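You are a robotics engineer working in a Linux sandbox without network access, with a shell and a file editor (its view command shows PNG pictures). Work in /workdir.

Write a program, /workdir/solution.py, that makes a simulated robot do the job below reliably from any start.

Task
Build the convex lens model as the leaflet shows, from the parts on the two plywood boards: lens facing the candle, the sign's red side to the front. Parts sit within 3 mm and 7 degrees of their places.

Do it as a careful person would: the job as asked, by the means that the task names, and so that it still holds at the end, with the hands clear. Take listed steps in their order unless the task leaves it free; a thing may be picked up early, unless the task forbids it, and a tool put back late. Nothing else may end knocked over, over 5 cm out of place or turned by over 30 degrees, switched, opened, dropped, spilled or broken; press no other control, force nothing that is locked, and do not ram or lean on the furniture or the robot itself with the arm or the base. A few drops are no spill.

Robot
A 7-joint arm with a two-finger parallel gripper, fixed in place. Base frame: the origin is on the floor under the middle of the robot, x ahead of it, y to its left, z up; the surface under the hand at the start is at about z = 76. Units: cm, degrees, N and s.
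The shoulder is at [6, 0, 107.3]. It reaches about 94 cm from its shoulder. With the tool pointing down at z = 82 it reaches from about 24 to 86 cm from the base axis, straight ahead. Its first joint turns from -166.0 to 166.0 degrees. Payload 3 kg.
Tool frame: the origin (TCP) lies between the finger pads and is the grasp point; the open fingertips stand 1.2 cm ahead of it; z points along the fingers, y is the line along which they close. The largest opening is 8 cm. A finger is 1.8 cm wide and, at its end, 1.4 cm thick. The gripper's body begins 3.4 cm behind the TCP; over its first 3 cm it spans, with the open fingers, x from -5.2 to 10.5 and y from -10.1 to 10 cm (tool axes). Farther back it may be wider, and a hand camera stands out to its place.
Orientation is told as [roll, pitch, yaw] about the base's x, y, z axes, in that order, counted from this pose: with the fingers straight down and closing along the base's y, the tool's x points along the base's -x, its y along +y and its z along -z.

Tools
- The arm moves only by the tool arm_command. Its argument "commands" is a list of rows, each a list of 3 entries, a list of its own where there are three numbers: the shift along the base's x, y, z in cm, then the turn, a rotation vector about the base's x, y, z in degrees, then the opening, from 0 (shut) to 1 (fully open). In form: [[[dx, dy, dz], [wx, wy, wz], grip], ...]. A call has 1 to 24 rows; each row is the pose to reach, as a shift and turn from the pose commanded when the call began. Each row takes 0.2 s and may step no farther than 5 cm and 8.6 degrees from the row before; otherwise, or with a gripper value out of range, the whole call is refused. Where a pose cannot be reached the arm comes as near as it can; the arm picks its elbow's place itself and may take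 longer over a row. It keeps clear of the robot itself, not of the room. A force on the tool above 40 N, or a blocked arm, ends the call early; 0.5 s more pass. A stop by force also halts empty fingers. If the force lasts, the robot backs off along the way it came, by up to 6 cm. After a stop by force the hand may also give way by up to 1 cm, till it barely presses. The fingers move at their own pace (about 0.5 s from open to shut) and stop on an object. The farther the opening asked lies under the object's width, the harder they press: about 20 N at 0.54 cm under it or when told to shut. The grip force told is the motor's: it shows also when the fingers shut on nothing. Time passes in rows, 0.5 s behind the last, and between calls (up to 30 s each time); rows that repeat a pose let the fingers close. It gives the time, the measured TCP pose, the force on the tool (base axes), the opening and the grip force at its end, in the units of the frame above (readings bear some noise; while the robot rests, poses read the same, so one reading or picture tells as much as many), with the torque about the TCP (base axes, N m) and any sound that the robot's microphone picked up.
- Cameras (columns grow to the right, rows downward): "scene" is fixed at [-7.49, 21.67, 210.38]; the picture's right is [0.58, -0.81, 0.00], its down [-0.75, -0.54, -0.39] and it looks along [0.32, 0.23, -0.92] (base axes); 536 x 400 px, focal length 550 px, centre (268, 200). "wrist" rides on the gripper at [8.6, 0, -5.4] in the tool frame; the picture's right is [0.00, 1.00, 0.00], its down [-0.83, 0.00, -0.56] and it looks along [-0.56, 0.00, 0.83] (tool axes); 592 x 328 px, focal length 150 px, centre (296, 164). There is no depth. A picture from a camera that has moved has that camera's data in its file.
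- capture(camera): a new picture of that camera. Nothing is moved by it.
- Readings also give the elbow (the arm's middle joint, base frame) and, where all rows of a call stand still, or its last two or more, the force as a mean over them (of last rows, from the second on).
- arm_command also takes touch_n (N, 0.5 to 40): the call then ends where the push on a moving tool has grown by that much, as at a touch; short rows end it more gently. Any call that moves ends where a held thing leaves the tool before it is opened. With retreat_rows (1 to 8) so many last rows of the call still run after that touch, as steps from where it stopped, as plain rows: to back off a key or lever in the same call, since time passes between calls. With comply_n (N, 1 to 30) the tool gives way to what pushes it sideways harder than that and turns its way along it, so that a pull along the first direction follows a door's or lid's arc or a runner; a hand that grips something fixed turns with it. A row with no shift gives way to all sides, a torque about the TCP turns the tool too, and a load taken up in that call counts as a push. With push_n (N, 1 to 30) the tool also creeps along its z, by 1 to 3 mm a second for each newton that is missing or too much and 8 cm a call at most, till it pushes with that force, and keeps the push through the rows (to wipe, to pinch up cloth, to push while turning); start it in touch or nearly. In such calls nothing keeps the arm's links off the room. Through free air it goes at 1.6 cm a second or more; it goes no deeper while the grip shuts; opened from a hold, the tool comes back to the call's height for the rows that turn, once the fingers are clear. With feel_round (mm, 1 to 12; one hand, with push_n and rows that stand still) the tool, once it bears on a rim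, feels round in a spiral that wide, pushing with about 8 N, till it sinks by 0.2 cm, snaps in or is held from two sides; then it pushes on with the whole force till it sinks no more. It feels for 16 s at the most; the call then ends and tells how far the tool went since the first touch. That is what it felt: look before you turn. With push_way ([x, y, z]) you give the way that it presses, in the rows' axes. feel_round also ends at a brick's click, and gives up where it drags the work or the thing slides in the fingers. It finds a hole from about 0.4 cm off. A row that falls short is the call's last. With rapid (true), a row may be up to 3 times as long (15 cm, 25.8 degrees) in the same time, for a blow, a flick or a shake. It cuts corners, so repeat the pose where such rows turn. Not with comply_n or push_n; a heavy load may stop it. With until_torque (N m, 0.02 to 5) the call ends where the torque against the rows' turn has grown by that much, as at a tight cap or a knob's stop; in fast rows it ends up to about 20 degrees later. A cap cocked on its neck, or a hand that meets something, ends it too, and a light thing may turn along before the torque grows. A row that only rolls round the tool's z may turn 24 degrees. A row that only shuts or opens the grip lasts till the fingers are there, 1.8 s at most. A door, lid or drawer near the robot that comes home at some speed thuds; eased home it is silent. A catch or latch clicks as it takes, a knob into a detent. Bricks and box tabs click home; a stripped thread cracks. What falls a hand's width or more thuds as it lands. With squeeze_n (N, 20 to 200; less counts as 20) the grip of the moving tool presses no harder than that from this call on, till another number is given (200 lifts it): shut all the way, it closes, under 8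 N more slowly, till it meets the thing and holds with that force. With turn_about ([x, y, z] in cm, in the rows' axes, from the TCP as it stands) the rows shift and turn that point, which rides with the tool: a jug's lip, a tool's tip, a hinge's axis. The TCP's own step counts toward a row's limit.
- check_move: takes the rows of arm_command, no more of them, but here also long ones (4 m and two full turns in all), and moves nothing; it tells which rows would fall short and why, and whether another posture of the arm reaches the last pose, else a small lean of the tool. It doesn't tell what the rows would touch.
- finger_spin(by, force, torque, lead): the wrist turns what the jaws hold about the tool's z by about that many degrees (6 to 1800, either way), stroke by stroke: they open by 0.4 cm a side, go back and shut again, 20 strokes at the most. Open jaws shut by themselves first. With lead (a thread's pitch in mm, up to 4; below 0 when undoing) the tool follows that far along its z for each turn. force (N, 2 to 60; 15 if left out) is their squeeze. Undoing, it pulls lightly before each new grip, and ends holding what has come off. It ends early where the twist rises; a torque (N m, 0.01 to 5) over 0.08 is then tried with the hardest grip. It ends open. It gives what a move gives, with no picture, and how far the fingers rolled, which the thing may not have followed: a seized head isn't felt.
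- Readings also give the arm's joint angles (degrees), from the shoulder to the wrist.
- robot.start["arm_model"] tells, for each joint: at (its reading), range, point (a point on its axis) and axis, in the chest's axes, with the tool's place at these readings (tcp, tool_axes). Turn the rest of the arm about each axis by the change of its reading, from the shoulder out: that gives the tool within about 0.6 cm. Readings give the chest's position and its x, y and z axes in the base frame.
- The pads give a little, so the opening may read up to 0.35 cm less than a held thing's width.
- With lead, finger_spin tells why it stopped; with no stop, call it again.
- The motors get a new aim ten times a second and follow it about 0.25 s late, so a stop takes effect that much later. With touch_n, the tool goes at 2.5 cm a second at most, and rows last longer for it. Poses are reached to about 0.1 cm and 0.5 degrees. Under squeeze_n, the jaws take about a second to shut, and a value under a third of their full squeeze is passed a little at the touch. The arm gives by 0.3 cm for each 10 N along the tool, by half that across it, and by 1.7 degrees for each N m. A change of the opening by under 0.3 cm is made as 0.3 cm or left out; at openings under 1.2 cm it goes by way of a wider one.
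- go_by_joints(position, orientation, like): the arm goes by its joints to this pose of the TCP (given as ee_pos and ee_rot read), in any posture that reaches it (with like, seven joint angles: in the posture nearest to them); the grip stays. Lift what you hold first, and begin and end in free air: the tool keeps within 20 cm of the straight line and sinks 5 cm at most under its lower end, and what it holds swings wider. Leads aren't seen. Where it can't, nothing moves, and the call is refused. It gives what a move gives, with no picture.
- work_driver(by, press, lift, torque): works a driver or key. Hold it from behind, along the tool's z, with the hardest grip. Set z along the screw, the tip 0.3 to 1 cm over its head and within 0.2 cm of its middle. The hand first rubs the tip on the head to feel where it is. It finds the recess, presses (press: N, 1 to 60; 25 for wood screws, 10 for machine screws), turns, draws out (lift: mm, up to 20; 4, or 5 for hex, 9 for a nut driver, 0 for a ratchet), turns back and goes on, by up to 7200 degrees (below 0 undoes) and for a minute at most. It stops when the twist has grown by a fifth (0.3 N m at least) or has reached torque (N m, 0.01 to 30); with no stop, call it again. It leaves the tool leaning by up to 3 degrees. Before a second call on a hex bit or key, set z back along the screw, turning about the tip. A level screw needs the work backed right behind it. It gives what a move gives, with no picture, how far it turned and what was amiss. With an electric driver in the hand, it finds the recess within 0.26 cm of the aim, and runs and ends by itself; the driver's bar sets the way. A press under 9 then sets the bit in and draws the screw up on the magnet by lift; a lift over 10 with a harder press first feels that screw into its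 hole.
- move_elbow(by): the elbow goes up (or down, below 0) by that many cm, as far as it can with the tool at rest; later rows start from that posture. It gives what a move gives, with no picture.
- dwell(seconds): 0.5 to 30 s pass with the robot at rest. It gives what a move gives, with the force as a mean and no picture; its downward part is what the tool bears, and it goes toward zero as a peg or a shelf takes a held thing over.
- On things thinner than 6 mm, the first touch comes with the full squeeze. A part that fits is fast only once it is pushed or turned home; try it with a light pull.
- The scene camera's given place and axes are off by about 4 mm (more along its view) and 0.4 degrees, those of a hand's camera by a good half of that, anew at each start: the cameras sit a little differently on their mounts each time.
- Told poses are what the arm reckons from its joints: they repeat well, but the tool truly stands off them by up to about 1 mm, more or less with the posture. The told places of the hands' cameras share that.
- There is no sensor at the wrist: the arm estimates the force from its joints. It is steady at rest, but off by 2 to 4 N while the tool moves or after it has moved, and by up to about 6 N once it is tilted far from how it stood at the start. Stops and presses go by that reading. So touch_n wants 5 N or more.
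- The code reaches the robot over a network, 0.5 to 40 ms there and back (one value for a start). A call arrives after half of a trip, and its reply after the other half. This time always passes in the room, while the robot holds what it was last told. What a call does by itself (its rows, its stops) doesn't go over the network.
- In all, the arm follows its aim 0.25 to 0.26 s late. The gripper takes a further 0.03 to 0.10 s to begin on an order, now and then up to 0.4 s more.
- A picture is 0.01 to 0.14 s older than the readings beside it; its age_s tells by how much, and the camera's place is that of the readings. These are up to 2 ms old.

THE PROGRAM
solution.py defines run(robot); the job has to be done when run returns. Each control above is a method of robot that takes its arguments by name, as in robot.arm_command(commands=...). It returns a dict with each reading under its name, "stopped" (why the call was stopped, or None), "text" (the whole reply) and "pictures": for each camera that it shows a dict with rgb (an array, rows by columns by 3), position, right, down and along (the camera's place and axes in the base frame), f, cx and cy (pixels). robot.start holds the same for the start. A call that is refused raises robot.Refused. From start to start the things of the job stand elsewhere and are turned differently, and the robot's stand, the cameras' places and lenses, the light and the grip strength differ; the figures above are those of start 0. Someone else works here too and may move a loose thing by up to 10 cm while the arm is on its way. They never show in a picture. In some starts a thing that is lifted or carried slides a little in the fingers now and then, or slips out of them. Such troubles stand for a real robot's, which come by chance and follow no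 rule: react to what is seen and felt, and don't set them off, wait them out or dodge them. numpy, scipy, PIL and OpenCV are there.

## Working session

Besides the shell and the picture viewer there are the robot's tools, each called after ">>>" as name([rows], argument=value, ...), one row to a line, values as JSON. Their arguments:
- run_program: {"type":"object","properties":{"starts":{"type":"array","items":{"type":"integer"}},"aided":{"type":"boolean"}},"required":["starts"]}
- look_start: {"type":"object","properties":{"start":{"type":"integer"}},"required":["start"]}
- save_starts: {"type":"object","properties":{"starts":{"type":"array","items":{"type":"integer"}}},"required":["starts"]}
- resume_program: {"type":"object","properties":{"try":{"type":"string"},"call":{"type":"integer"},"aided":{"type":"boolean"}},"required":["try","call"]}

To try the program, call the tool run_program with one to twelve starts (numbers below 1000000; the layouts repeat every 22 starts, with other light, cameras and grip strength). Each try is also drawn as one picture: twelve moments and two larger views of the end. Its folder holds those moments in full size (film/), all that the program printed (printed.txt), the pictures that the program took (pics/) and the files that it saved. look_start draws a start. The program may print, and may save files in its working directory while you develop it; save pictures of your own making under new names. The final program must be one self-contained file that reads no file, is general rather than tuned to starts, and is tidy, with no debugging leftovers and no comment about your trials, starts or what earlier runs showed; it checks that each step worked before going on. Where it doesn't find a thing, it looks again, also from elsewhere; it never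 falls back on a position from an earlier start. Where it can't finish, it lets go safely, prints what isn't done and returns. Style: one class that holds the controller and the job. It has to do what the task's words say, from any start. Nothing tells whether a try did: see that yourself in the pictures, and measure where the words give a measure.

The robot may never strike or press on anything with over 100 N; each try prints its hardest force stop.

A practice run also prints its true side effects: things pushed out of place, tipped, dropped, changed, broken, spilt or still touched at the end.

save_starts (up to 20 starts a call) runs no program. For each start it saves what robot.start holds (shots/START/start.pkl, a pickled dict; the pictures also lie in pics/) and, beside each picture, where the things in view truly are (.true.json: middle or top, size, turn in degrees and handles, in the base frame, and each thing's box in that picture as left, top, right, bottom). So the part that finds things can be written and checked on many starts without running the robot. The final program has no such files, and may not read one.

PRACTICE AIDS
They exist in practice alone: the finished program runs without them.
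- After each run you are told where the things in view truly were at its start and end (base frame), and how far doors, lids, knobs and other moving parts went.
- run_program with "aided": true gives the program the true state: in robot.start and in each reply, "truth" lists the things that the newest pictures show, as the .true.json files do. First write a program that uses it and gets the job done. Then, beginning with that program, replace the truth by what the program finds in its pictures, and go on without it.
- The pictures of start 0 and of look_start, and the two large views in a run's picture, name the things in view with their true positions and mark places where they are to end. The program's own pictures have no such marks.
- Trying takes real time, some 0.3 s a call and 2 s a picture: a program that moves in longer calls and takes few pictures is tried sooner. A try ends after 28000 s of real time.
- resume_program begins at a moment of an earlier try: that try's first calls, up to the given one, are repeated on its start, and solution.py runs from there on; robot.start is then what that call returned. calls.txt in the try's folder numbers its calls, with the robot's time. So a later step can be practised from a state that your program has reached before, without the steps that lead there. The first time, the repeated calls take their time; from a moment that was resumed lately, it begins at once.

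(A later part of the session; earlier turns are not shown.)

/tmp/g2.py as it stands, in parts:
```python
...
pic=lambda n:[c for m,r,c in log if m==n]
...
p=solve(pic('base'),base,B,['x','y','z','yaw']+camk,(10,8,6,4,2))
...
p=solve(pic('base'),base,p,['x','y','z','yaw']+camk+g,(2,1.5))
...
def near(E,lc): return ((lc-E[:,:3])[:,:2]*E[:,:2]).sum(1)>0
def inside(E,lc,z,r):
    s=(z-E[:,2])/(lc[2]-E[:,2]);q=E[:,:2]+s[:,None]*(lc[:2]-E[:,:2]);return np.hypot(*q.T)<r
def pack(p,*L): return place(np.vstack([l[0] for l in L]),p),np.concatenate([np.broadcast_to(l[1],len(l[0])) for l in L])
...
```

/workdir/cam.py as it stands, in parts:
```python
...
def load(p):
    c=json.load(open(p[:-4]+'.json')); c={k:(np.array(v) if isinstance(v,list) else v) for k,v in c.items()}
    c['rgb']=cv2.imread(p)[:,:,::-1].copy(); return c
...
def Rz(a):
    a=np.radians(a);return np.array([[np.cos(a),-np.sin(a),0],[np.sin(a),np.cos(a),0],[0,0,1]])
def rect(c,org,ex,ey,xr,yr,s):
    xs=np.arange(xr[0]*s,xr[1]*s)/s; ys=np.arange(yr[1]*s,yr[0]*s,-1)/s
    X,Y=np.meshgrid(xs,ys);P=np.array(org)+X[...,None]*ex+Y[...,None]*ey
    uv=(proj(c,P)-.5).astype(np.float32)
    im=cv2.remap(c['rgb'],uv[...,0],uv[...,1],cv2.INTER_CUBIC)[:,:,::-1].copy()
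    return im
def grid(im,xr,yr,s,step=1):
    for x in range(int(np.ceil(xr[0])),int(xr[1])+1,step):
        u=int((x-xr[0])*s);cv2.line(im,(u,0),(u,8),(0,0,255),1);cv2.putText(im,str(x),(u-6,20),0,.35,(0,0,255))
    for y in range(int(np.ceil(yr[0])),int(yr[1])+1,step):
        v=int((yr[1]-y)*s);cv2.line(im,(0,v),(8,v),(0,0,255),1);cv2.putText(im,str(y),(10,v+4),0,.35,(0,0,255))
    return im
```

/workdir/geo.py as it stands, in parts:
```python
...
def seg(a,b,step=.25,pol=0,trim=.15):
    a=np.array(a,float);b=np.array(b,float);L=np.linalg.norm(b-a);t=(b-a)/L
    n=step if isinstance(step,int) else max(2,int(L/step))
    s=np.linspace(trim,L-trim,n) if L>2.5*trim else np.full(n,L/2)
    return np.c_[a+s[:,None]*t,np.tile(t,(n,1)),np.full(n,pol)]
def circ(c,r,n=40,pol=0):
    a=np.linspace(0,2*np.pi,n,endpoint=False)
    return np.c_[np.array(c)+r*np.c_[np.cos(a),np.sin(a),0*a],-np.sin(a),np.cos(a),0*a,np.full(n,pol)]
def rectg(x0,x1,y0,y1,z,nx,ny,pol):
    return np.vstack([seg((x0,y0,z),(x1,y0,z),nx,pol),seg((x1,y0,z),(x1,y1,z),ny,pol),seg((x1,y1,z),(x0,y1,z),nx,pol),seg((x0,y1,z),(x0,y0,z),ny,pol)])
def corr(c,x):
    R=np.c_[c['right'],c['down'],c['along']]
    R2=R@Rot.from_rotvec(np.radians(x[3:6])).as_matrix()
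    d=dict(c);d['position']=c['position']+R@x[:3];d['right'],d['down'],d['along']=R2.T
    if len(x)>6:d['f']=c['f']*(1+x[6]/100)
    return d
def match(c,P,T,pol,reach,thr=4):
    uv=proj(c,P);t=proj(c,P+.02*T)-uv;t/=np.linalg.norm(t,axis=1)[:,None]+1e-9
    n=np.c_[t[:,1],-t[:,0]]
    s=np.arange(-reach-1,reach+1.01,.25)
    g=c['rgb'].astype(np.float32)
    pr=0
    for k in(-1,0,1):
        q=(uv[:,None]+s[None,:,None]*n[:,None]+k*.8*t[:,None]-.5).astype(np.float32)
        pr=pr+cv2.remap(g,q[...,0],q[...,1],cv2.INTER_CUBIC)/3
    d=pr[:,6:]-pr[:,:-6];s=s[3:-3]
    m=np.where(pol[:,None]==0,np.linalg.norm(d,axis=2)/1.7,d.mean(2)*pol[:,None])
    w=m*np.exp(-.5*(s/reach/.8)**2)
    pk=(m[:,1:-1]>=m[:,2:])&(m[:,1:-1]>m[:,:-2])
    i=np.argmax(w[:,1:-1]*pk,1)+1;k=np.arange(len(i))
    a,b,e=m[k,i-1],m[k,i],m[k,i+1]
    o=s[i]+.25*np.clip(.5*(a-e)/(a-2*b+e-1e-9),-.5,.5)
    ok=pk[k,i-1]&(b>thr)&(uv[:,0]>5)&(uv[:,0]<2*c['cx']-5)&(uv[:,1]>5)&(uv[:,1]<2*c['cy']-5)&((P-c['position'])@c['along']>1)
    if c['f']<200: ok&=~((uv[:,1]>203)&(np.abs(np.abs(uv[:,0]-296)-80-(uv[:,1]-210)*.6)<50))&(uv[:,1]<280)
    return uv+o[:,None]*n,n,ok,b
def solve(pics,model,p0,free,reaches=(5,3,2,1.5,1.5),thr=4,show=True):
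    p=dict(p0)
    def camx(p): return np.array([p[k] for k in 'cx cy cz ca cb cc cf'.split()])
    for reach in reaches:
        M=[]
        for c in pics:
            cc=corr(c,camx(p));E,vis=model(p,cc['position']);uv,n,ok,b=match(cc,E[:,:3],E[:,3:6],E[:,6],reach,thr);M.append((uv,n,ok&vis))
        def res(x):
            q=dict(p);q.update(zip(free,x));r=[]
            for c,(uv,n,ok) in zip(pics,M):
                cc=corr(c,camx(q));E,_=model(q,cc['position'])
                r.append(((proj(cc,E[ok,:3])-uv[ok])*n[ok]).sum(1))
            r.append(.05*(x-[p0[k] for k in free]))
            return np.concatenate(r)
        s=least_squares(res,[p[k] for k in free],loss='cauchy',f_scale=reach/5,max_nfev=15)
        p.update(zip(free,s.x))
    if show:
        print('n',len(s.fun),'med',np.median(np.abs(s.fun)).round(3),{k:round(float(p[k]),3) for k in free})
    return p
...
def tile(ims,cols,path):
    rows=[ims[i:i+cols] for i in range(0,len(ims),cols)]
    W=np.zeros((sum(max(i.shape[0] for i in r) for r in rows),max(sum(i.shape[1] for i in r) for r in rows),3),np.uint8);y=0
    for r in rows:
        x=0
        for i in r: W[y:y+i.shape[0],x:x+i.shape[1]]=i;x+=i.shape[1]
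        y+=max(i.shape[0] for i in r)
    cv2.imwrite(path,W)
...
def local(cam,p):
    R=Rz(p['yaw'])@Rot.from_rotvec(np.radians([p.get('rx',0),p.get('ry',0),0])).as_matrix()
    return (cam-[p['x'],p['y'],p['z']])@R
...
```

View /workdir/v/a.png

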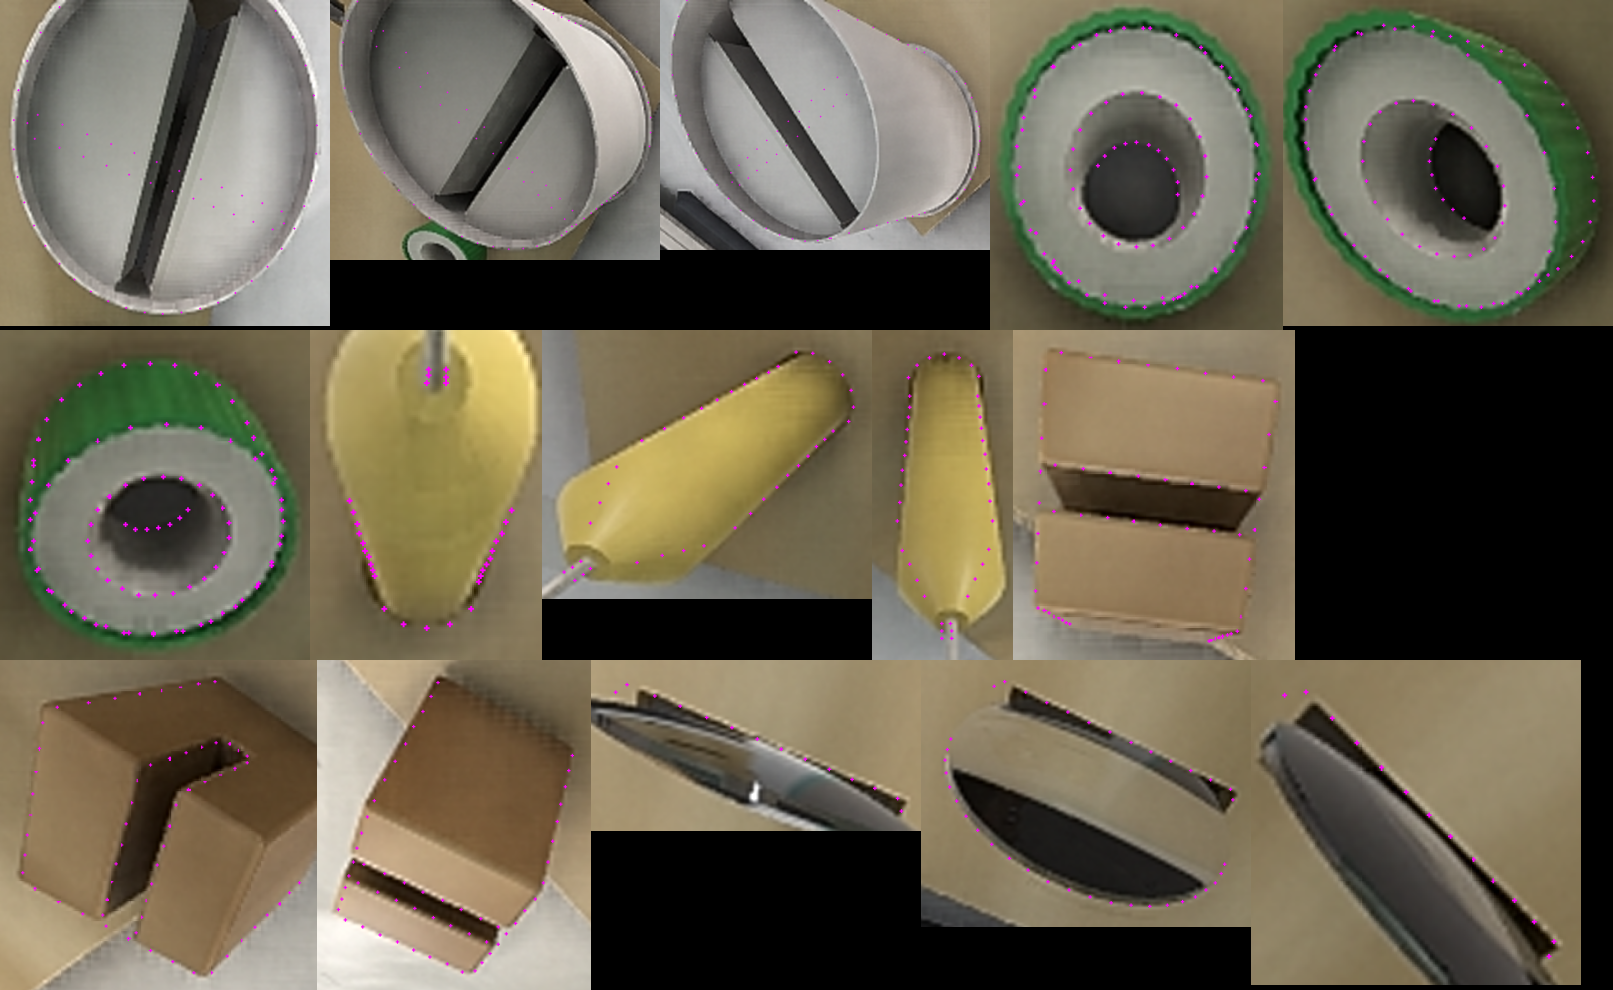

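```bash
cd /workdir; sed -n '1,/^out=\[\]/p' /tmp/g2.py | sed 's/^p=solve.*//; s/^cam={.*/p=pickle.load(open("\/tmp\/p19.pkl","rb"));cam={k:p[k] for k in camk+["cf"]}/' > /tmp/g3.py; cat >> /tmp/g3.py <<'E'
def floors(p,cam):
    lc=local(cam,p);L=[]
    for y in (3.4,-3.4):
        E=rectg(-16.26,-13.74,y-1.26,y+1.26,-p['pd'],6,6,0);s=(0-E[:,2])/(lc[2]-E[:,2]);q=E[:,:2]+s[:,None]*(lc[:2]-E[:,:2]);L.append((E,(np.abs(q-[-15,y]).max(1)<.9)&(np.hypot(*(lc[:2]-[-15,y]))<13)))
    E=circ((14,0,-p['rd']),1.68,30);s=(0-E[:,2])/(lc[2]-E[:,2]);q=E[:,:2]+s[:,None]*(lc[:2]-E[:,:2]);L.append((E,(np.hypot(*(q-[14,0]).T)<1.4)&(np.hypot(*(lc[:2]-[14,0]))<13)))
    o=rectg(-18.5,18.5,-6.25,6.25,-p['th'],40,16,0)
    L.append((o,np.r_[np.full(40,lc[1]<-8),np.full(16,lc[0]>20),np.full(40,lc[1]>8),np.full(16,lc[0]<-20)]))
    return pack(p,*L)
q=dict(p,pd=1.2,rd=.7,th=2.4);q=solve(pic('base'),floors,q,['pd','rd','th'],(5,4,3,2),thr=2)
def plate(p,cam):
    lc=local(cam,p);a=p['a'];h=p['h'];w=p['w'];L=[]
    for t in(-1,1):
        for s in(-1,1): L.append((seg((s*a,t*w,1.4),(s*a,t*w,h),10),(s*lc[0]>a)!=(t*lc[1]>w)))
        L+=[(seg((-a,t*w,h),(a,t*w,h),16),t*lc[1]<w)]
    return pack(p,*L)
def board(p,cam):
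    lc=local(cam,p);a=p['a'];b=p['b']
    return pack(p,(rectg(-a,a,-b,b,0,20,20,0),np.r_[np.full(20,lc[1]>-b+.3),np.full(20,lc[0]<a-.3),np.full(20,lc[1]<b-.3),np.full(20,lc[0]>-a+.3)]))
def cap2(p,cam):
    lc=local(cam,p);top=circ((0,0,p['h']),p['r'],30);bot=circ((0,0,0),p['r'],30);hole=circ((0,0,p['hz']),p['hr'],24,-1);hb=circ((0,0,p['bz']),p['br'],24,-1)
    return pack(p,(hole,True),(circ((0,0,p['hz']),p['wr'],24,1),True),(hb,inside(hb,lc,p['hz'],p['br']-.05)&~near(hb,lc)))
def lens2(p,cam):
    lc=local(cam,p);return pack(p,(rectg(-p['sl'],p['sl'],-p['sw'],p['sw'],0,12,3,-1),True))
for n,ps,m,q,fr in [('cup',pic('cup'),cup,dict(x=53.9,y=30.05,z=77.5,yaw=-62,h=7.6,rt=2.5,rb=3.5,r0=3.3,sl=2.2,sw=.28,sz=7.1),'h rt rb r0 sl sw sz'),
   ('cap',pic('cap'),cap2,dict(x=57.4,y=21.4,z=77.5,yaw=0,h=1.8,r=1.6,hz=1.75,hr=.8,wr=1.4,bz=.4,br=.7),'hz hr wr bz br'),
   ('candle',pic('candle'),candle,dict(x=52.2,y=14.6,z=76.3,yaw=0,r=.65,h=6.5,h2=7.2,hr=.72),'r h h2 hr'),
   ('slot',pic('lens')+pic('cap'),lens2,dict(x=46.85,y=21.9,z=77.5,yaw=40,sl=2.05,sw=.41),'z sl sw'),
   ('screen',pic('screen')+pic('sign'),plate,dict(x=13.8,y=69.9,z=76.3,yaw=-45,a=5.5,h=11.5,w=.15,rx=0),'a h w rx'),
   ('sign',pic('screen')+pic('sign'),plate,dict(x=10.1,y=66.2,z=76.3,yaw=-45,a=4.5,h=5,w=.15,rx=0),'a h w rx'),
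   ('sboard',pic('screen')+pic('sign')+pic('first block'),board,dict(x=9.7,y=65.8,z=77.5,yaw=-45,a=9.5,b=9),'z a b'),
   ('lboard',pic('lens')+pic('cup')+pic('candle'),board,dict(x=52.8,y=21.6,z=77.5,yaw=-50,a=9.5,b=9),'z a b')]:
    q.update(cam);print(n,end=' ')
    q=solve(ps,m,q,['x','y','yaw'],(5,3),show=False)
    q=solve(ps,m,q,['x','y','yaw']+fr.split(),(4,3,2,2))
cv2.imwrite('v/b.png',np.vstack([np.hstack([cv2.resize(c['rgb'][195:295,200:392,::-1],None,fx=4,fy=4,interpolation=cv2.INTER_CUBIC) for c in r]) for r in (pic('hand')[0:3:2],pic('hand')[4:6])]))
tile([cv2.resize(c['rgb'][:240,130:460,::-1],None,fx=1.15,fy=1.15) for c in pic('sign')+pic('screen')],4,'v/a.png')
E
python3 /tmp/g3.py
```

```text
n 84 med 0.345 {'pd': 0.865, 'rd': 0.59, 'th': 2.4}
cup n 365 med 0.29 {'x': 53.86, 'y': 30.088, 'yaw': -62.3, 'h': 7.722, 'rt': 2.491, 'rb': 3.503, 'r0': 3.324, 'sl': 2.135, 'sw': 0.341, 'sz': 7.136}
cap n 285 med 0.403 {'x': 57.387, 'y': 21.439, 'yaw': 0.055, 'hz': 1.805, 'hr': 0.816, 'wr': 1.431, 'bz': 0.663, 'br': 0.591}
candle n 201 med 0.284 {'x': 52.173, 'y': 14.616, 'yaw': 0.011, 'r': 0.656, 'h': 6.679, 'h2': 7.242, 'hr': 0.737}
slot n 111 med 0.129 {'x': 46.902, 'y': 21.972, 'yaw': 40.258, 'z': 77.569, 'sl': 2.031, 'sw': 0.405}
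screen n 174 med 0.293 {'x': 13.944, 'y': 70.113, 'yaw': -45.281, 'a': 5.49, 'h': 11.58, 'w': 0.111, 'rx': 2.043}
sign n 257 med 0.307 {'x': 10.051, 'y': 66.232, 'yaw': -45.275, 'a': 4.473, 'h': 4.542, 'w': 0.145, 'rx': -0.192}
sboard n 451 med 0.272 {'x': 9.671, 'y': 65.843, 'yaw': -45.095, 'z': 77.578, 'a': 9.485, 'b': 8.965}
lboard n 485 med 0.217 {'x': 52.749, 'y': 21.653, 'yaw': -49.685, 'z': 77.568, 'a': 9.478, 'b': 8.982}
```

View /workdir/v/a.png

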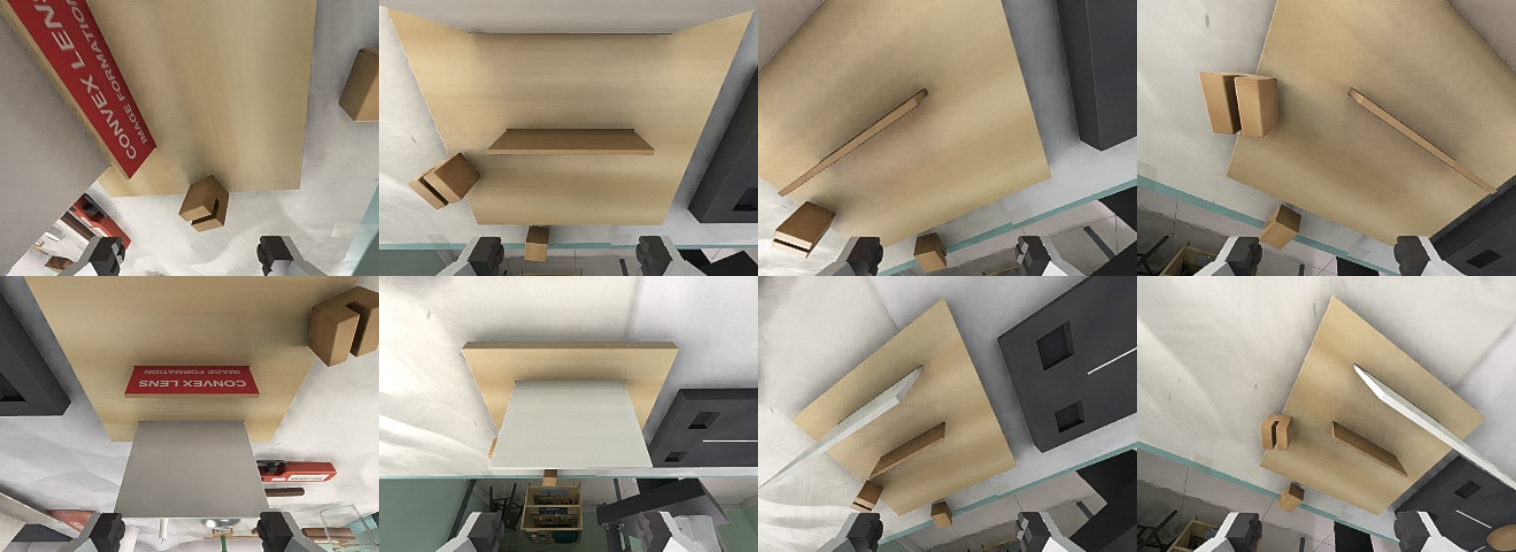

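View /workdir/v/b.png

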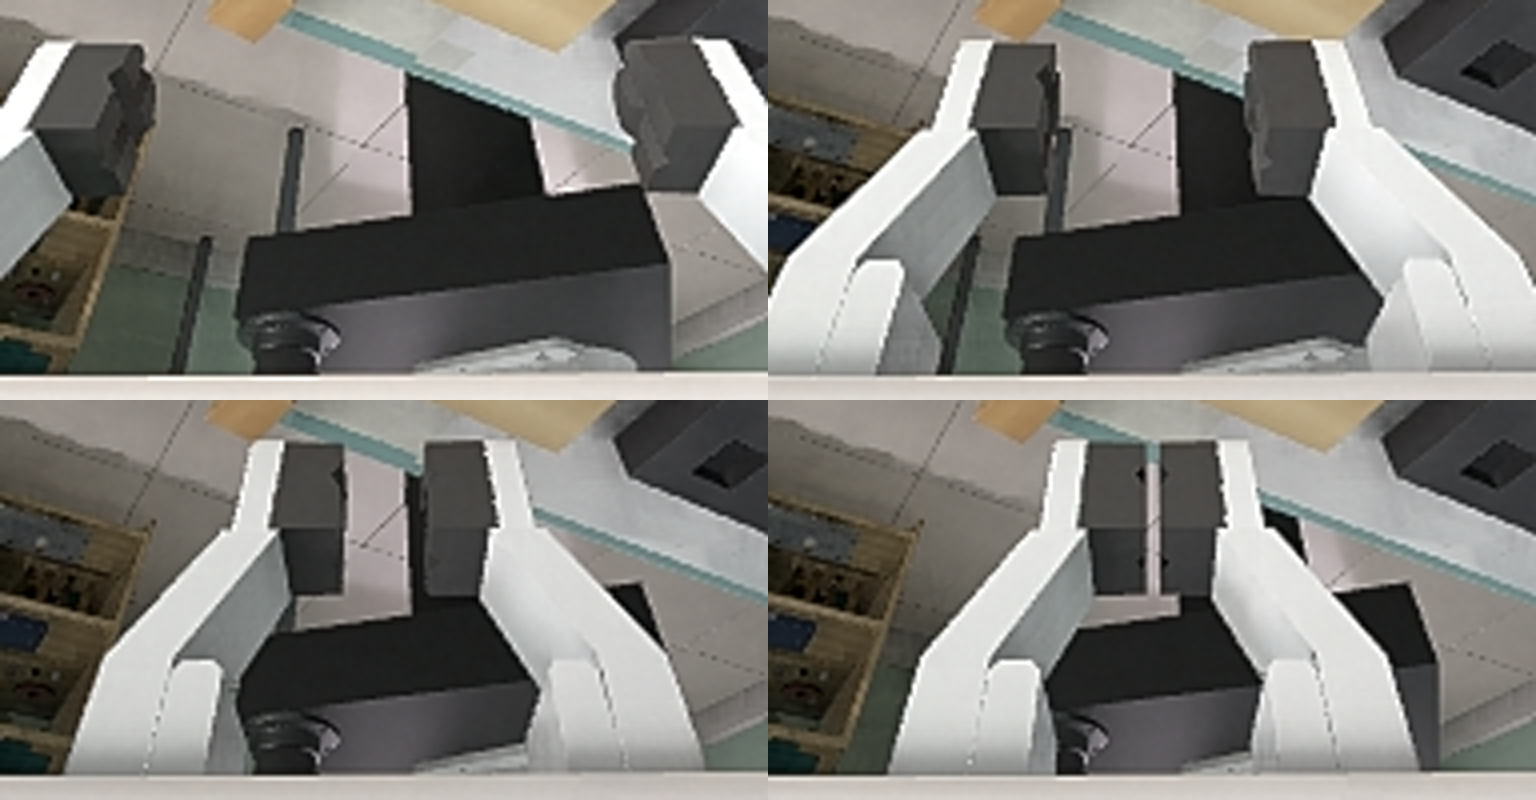

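```bash
cd /workdir
sed -n '1,/^out=\[\]/p' /tmp/g3.py > /tmp/g4.py; cat >> /tmp/g4.py <<'E'
c=corr(log[1][2],np.array([p[k] for k in camk]))
R=Rz(-43);org=np.array([70.4,48.1,78.3])-9.65*R[:,1];up=R@[0,.5,.866]
a=load('runs/004_start1/pics/010_wrist.png');R1=Rz(-50);o1=np.array([62.3,49.1,78.3])-9.65*R1[:,1]
tile([grid(rect(c,org,R[:,0],up,(-24,24),(-4,32),16),(-24,24),(-4,32),16,2),grid(rect(a,o1,R1[:,0],R1@[0,.5,.866],(-24,24),(-4,32),16),(-24,24),(-4,32),16,2)],2,'v/a.png')
# pads in tool frame
R0=np.diag([-1.,1,-1]);pics=[]
for n,r,c in log[::3]+log[-5:]:
    R=Rot.from_euler('xyz',r['ee_rot'],degrees=True).as_matrix()@R0
    d=dict(c,position=(c['position']-r['ee_pos'])@R,right=c['right']@R,down=c['down']@R,along=c['along']@R,w=r['width']);pics.append(d)
print(np.mean([d['position'] for d in pics],0),np.std([d['position'] for d in pics],0),np.degrees(np.std([d['along'] for d in pics],0)),[d['w'] for d in pics[-8:]])
import geo
src=open('geo.py').read().replace("    if c['f']<200: ok","    if 0: ok").replace("model(p,cc['position'])","model(p,c)").replace("model(q,cc['position'])","model(q,c)");G={};exec(src,G)
def pads(p,c):
    w=c['w']/2;L=[]
    for s in(-1,1):
        y=s*(w+p['t'])
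        L+=[seg((p['xf'],y,-.45),(p['xf'],y,.8),6,0),seg((.75,s*(w+p['t2']),p['zb']),(-.75,s*(w+p['t2']),p['zb']),5,0),
            seg((p['xf']-.2,s*(w+.15),p['zt']),(p['xf']-.2,s*(w+.75),p['zt']),3,trim=.05),seg((p['xb'],s*(w+.15),p['zb']),(p['xb'],s*(w+.75),p['zb']),3,trim=.05),
            seg((p['xf'],s*(w+p['t0']),-.5),(p['xf'],s*(w+p['t0']),0.1),3,trim=.05)]
    L.append(seg((p['hx'],-3,-3.5),(p['hx'],3,-3.5),12))
    E=np.vstack(L);return E,np.ones(len(E),bool)
q=dict(cam,t=.85,t2=.85,t0=0,xf=.88,xb=-.88,zb=-.55,zt=1.2,hx=2.0)
q=G['solve'](pics,pads,q,'t t2 t0 zt zb hx'.split(),(8,4,3,2,2))
q=G['solve'](pics,pads,q,'t t2 t0 zt zb hx xf cx'.split(),(2,2))
tile([G['overlay'](pics,pads,q,5,6)[i] for i in (0,-3)],2,'v/b.png')
E
python3 /tmp/g4.py
```

```text
[ 8.57850543e+00  2.28782568e-03 -5.49953553e+00] [0.04278206 0.04354494 0.01934184] [0.03901584 0.03464366 0.02637285] [8.01, 3.2, 0.21, 6.01, 3.2, 2.39, 1.3, 0.21]
n 1193 med 0.422 {'t': 0.959, 't2': 0.837, 't0': -0.009, 'zt': 1.155, 'zb': -0.52, 'hx': 1.736}
n 1194 med 0.376 {'t': 0.954, 't2': 0.834, 't0': -0.011, 'zt': 1.15, 'zb': -0.521, 'hx': 1.735, 'xf': 0.886, 'cx': 0.005}
```

View /workdir/v/a.png

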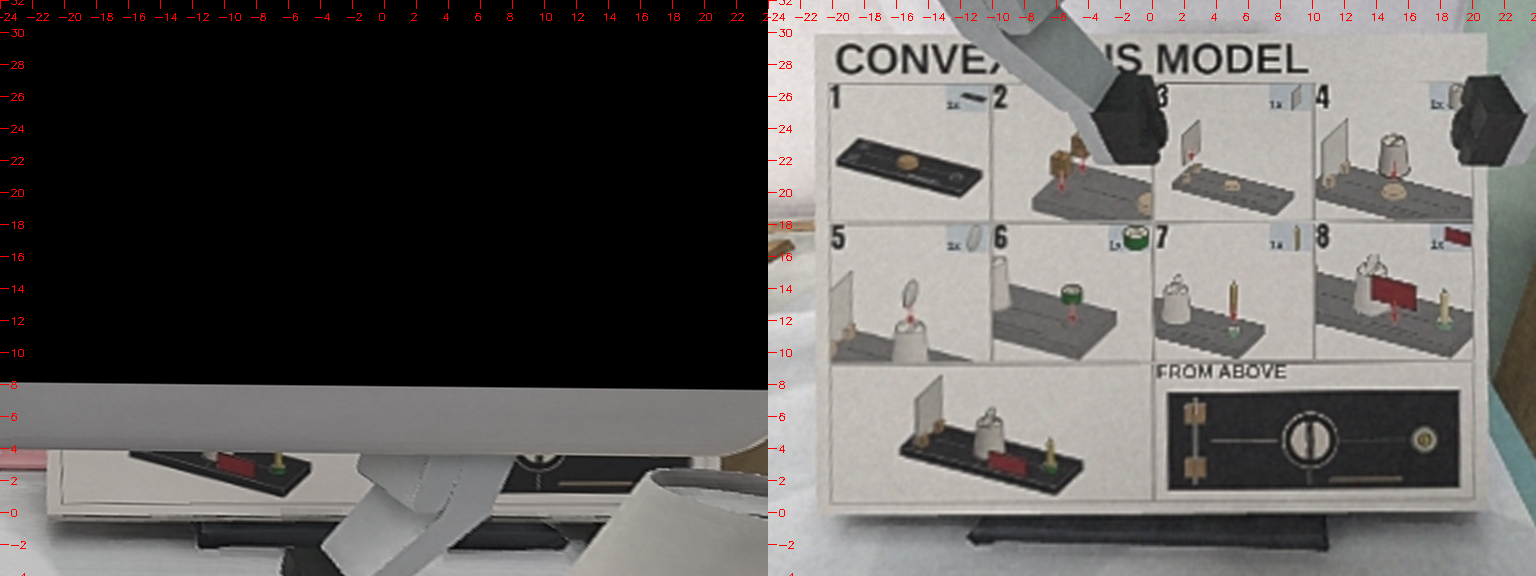

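View /workdir/v/b.png

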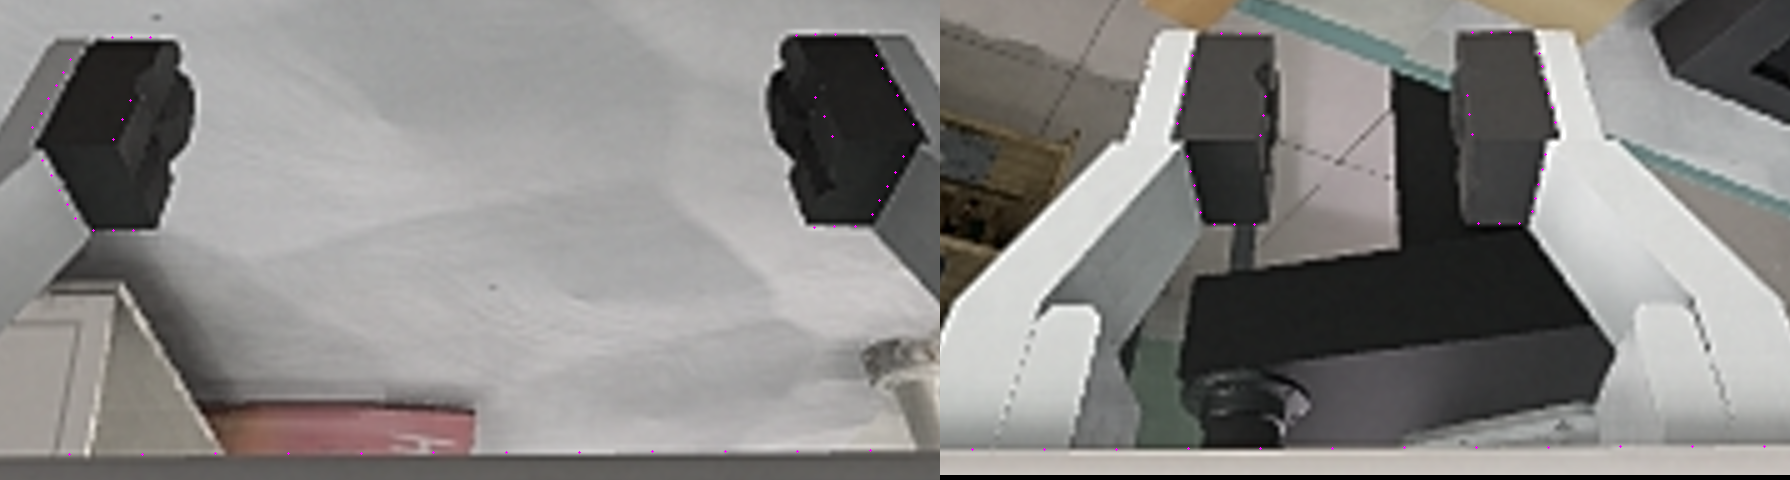

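```bash
cd /workdir; ls; wc -l src/*; cat src/a_math.py src/b_const.py
```

```text
__pycache__
cam.py
geo.py
main.py
pics
runs
shots
solution.py
src
start0
tr.py
up.py
v
  122 src/a_math.py
   21 src/b_const.py
  186 src/c_arm.py
   31 src/d_look.py
  360 total
"""Builds the convex lens model: finds the parts with the hand camera, then sets them in the leaflet's order.

Poses are 4 x 4 matrices, often stacked; lengths are in cm and angles in degrees.
"""
from itertools import product
from types import SimpleNamespace

import cv2
import numpy as np
from scipy.spatial.transform import Rotation

X, Y, Z = np.eye(3)


def unit(v):
    return v / (np.linalg.norm(v, axis=-1, keepdims=True) + 1e-12)


def dot(a, b):
    return (a * b).sum(-1)


def frame(axes=np.eye(3), origin=np.zeros(3)):
    axes, origin = np.asarray(axes, float), np.asarray(origin, float)
    pose = np.zeros(np.broadcast_shapes(axes.shape[:-2], origin.shape[:-1]) + (4, 4))
    pose[..., :3, :3], pose[..., :3, 3], pose[..., 3, 3] = axes, origin, 1
    return pose


def shift(x, y=None, z=None):
    return frame(origin=x if y is None else np.stack(np.broadcast_arrays(x, y, z), -1))


def turn(axis, angle=1.0):
    vector = np.asarray(angle, float)[..., None] * axis
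    axes = Rotation.from_rotvec(vector.reshape(-1, 3), degrees=True).as_matrix()
    return frame(axes.reshape(vector.shape + (3,)))


def invert(pose):
    axes = np.swapaxes(pose[..., :3, :3], -1, -2)
    return frame(axes, -(axes @ pose[..., :3, 3:])[..., 0])


def carry(pose, points):
    return np.asarray(points) @ np.swapaxes(pose[..., :3, :3], -1, -2) + pose[..., None, :3, 3]


def chain(*stacks):
    """Every product of one pose from each stack."""
    poses = np.eye(4)[None]
    for stack in stacks:
        poses = (poses[:, None] @ np.reshape(stack, (-1, 4, 4))).reshape(-1, 4, 4)
    return poses


def turn_between(a, b):
    """The rotation vector, in the outer frame's axes, that takes pose a to pose b."""
    return Rotation.from_matrix(b[..., :3, :3] @ np.swapaxes(a[..., :3, :3], -1, -2)).as_rotvec(degrees=True)


def angle_between(a, b):
    return np.degrees(np.arccos(np.clip(dot(unit(a), unit(b)), -1, 1)))


def heading(pose):
    return np.degrees(np.arctan2(pose[..., 1, 0], pose[..., 0, 0]))


def box(xs, ys, zs, pose=np.eye(4)):
    """A box is its pose, with its half sizes in the bottom row."""
    spans = np.array([xs, ys, zs], float)
    solid = pose @ shift(spans.mean(1))
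    solid[3, :3] = np.abs(spans[:, 1] - spans[:, 0]) / 2
    return solid


def prism(radius, zs):
    """An eight-sided prism round a circle, as four boxes."""
    return [box((-radius, radius), (-.42 * radius, .42 * radius), zs, turn(Z, a)) for a in (0, 45, 90, 135)]


def carry_boxes(pose, boxes):
    moved = pose[..., None, :, :] @ frame(boxes[..., :3, :3], boxes[..., :3, 3])
    moved[..., 3, :3] = boxes[..., 3, :3]
    return moved


def box_gaps(movers, fixed, limit):
    """The gap, up to limit, between each of the movers and the nearest fixed box; overlaps are negative."""
    a = movers.reshape(-1, 4, 4)
    gaps, radius = np.full(len(a), float(limit)), np.linalg.norm(a[:, 3, :3], axis=1)
    one, two = [1, 2, 0], [2, 0, 1]
    for b in fixed:
        t, hb = (a[:, :3, 3] - b[:3, 3]) @ b[:3, :3], b[3, :3]
        near = np.flatnonzero(np.linalg.norm(np.maximum(np.abs(t) - hb, 0), axis=1) < radius + limit)
        if not len(near):
            continue
        t, ha, r = t[near], a[near, 3, :3], b[:3, :3].T @ a[near, :3, :3]
        q = np.abs(r)
        faces = np.maximum(np.abs(t) - hb - dot(q, ha[:, None]),
                           np.abs((t[:, :, None] * r).sum(1)) - ha - hb @ q).max(1)
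        span = (hb[one, None] * q[:, two] + hb[two, None] * q[:, one]
                + ha[:, None, one] * q[:, :, two] + ha[:, None, two] * q[:, :, one])
        apart = np.abs(t[:, two, None] * r[:, one] - t[:, one, None] * r[:, two]) - span
        edges = np.where(q < .995, apart / np.sqrt(np.maximum(1 - q * q, 1e-3)), -np.inf).max((1, 2))
        gaps[near] = np.minimum(gaps[near], np.maximum(faces, edges))
    return gaps.reshape(movers.shape[:-2])


def hidden(eye, points, boxes, slack=.25):
    """Whether one of the boxes stands between the eye and each point."""
    blocked = np.zeros(points.shape[:-1], bool)
    sight = np.linalg.norm(points - eye, axis=-1)
    for b in boxes:
        start, ray = (eye - b[:3, 3]) @ b[:3, :3], (points - eye) @ b[:3, :3] + 1e-9
        low, high = (-b[3, :3] - start) / ray, (b[3, :3] - start) / ray
        enter, leave = np.minimum(low, high).max(-1), np.maximum(low, high).min(-1)
        blocked |= (enter < leave) & (leave > 0) & (enter < 1 - slack / sight)
    return blocked


# The hand, in the tool's frame, and the wrist
DOWN = turn(Y, 180)
MAX_OPENING = 8.0
HAND_LENGTH, WRIST_OFFSET, FOREARM_CRANK = 20.7, 8.8, 12.1
FINGER_MARGIN, BODY_MARGIN = .1, .35
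FINGER = [(.9, 0, 1.45, (-.6, 1.2)), (1.0, .6, 2.1, (-1.5, -.6)), (1.05, 1.0, 2.65, (-3.4, -1.5))]
HAND = [box((-2.2, 2.2), (-10.2, 10.2), (-5.2, -3.4)), box((-3.1, 3.1), (-10.4, 10.4), (-10.3, -5.2)),
        box((-5.2, -2.5), (-1.9, 1.9), (-10, -4.7)), box((3, 8.2), (-1, 1), (-10, -6.6)),
        box((-1.3, 1.3), (-1.4, 1.4), (-1.3, 1.3), shift(8.9, 0, -6.35) @ turn(Y, -34)),
        box((-8.8, 4.6), (-4.6, 4.6), (-16, -10.3))]
WRIST = np.array([box((-4.8, 13.3), (-5.5, 5.5), (-7.5, 5.5))])
FOREARM = np.array([box((-28, 5.2), (-12, 12), (-5.5, 5.5))])

FIXTURES = ["base", "screen board", "lens board", "leaflet"]
PARTS = ["first block", "second block", "screen", "cup", "lens", "cap", "candle", "sign"]
def _s(*b): return SimpleNamespace(boxes=np.array(b))
def _c(a,b,c): return _s(box((-a/2,a/2),(-b/2,b/2),(-c/2,c/2)))
SHAPES = dict(base=_c(37,12.5,3.7),board=_c(19,18,1.6),leaflet=_s(box((-21,21),(0,3),(-1,30),shift(0,-9.65,-12.5)@turn(X,-30))),
  block=_c(2.4,2.4,3.2),screen=_c(11,.3,11.5),sign=_c(9,.3,5),cup=_c(7,7,7.6),lens=_c(5,.8,5),cap=_c(3.2,3.2,1.8),candle=_c(1.3,1.3,7.2))
```

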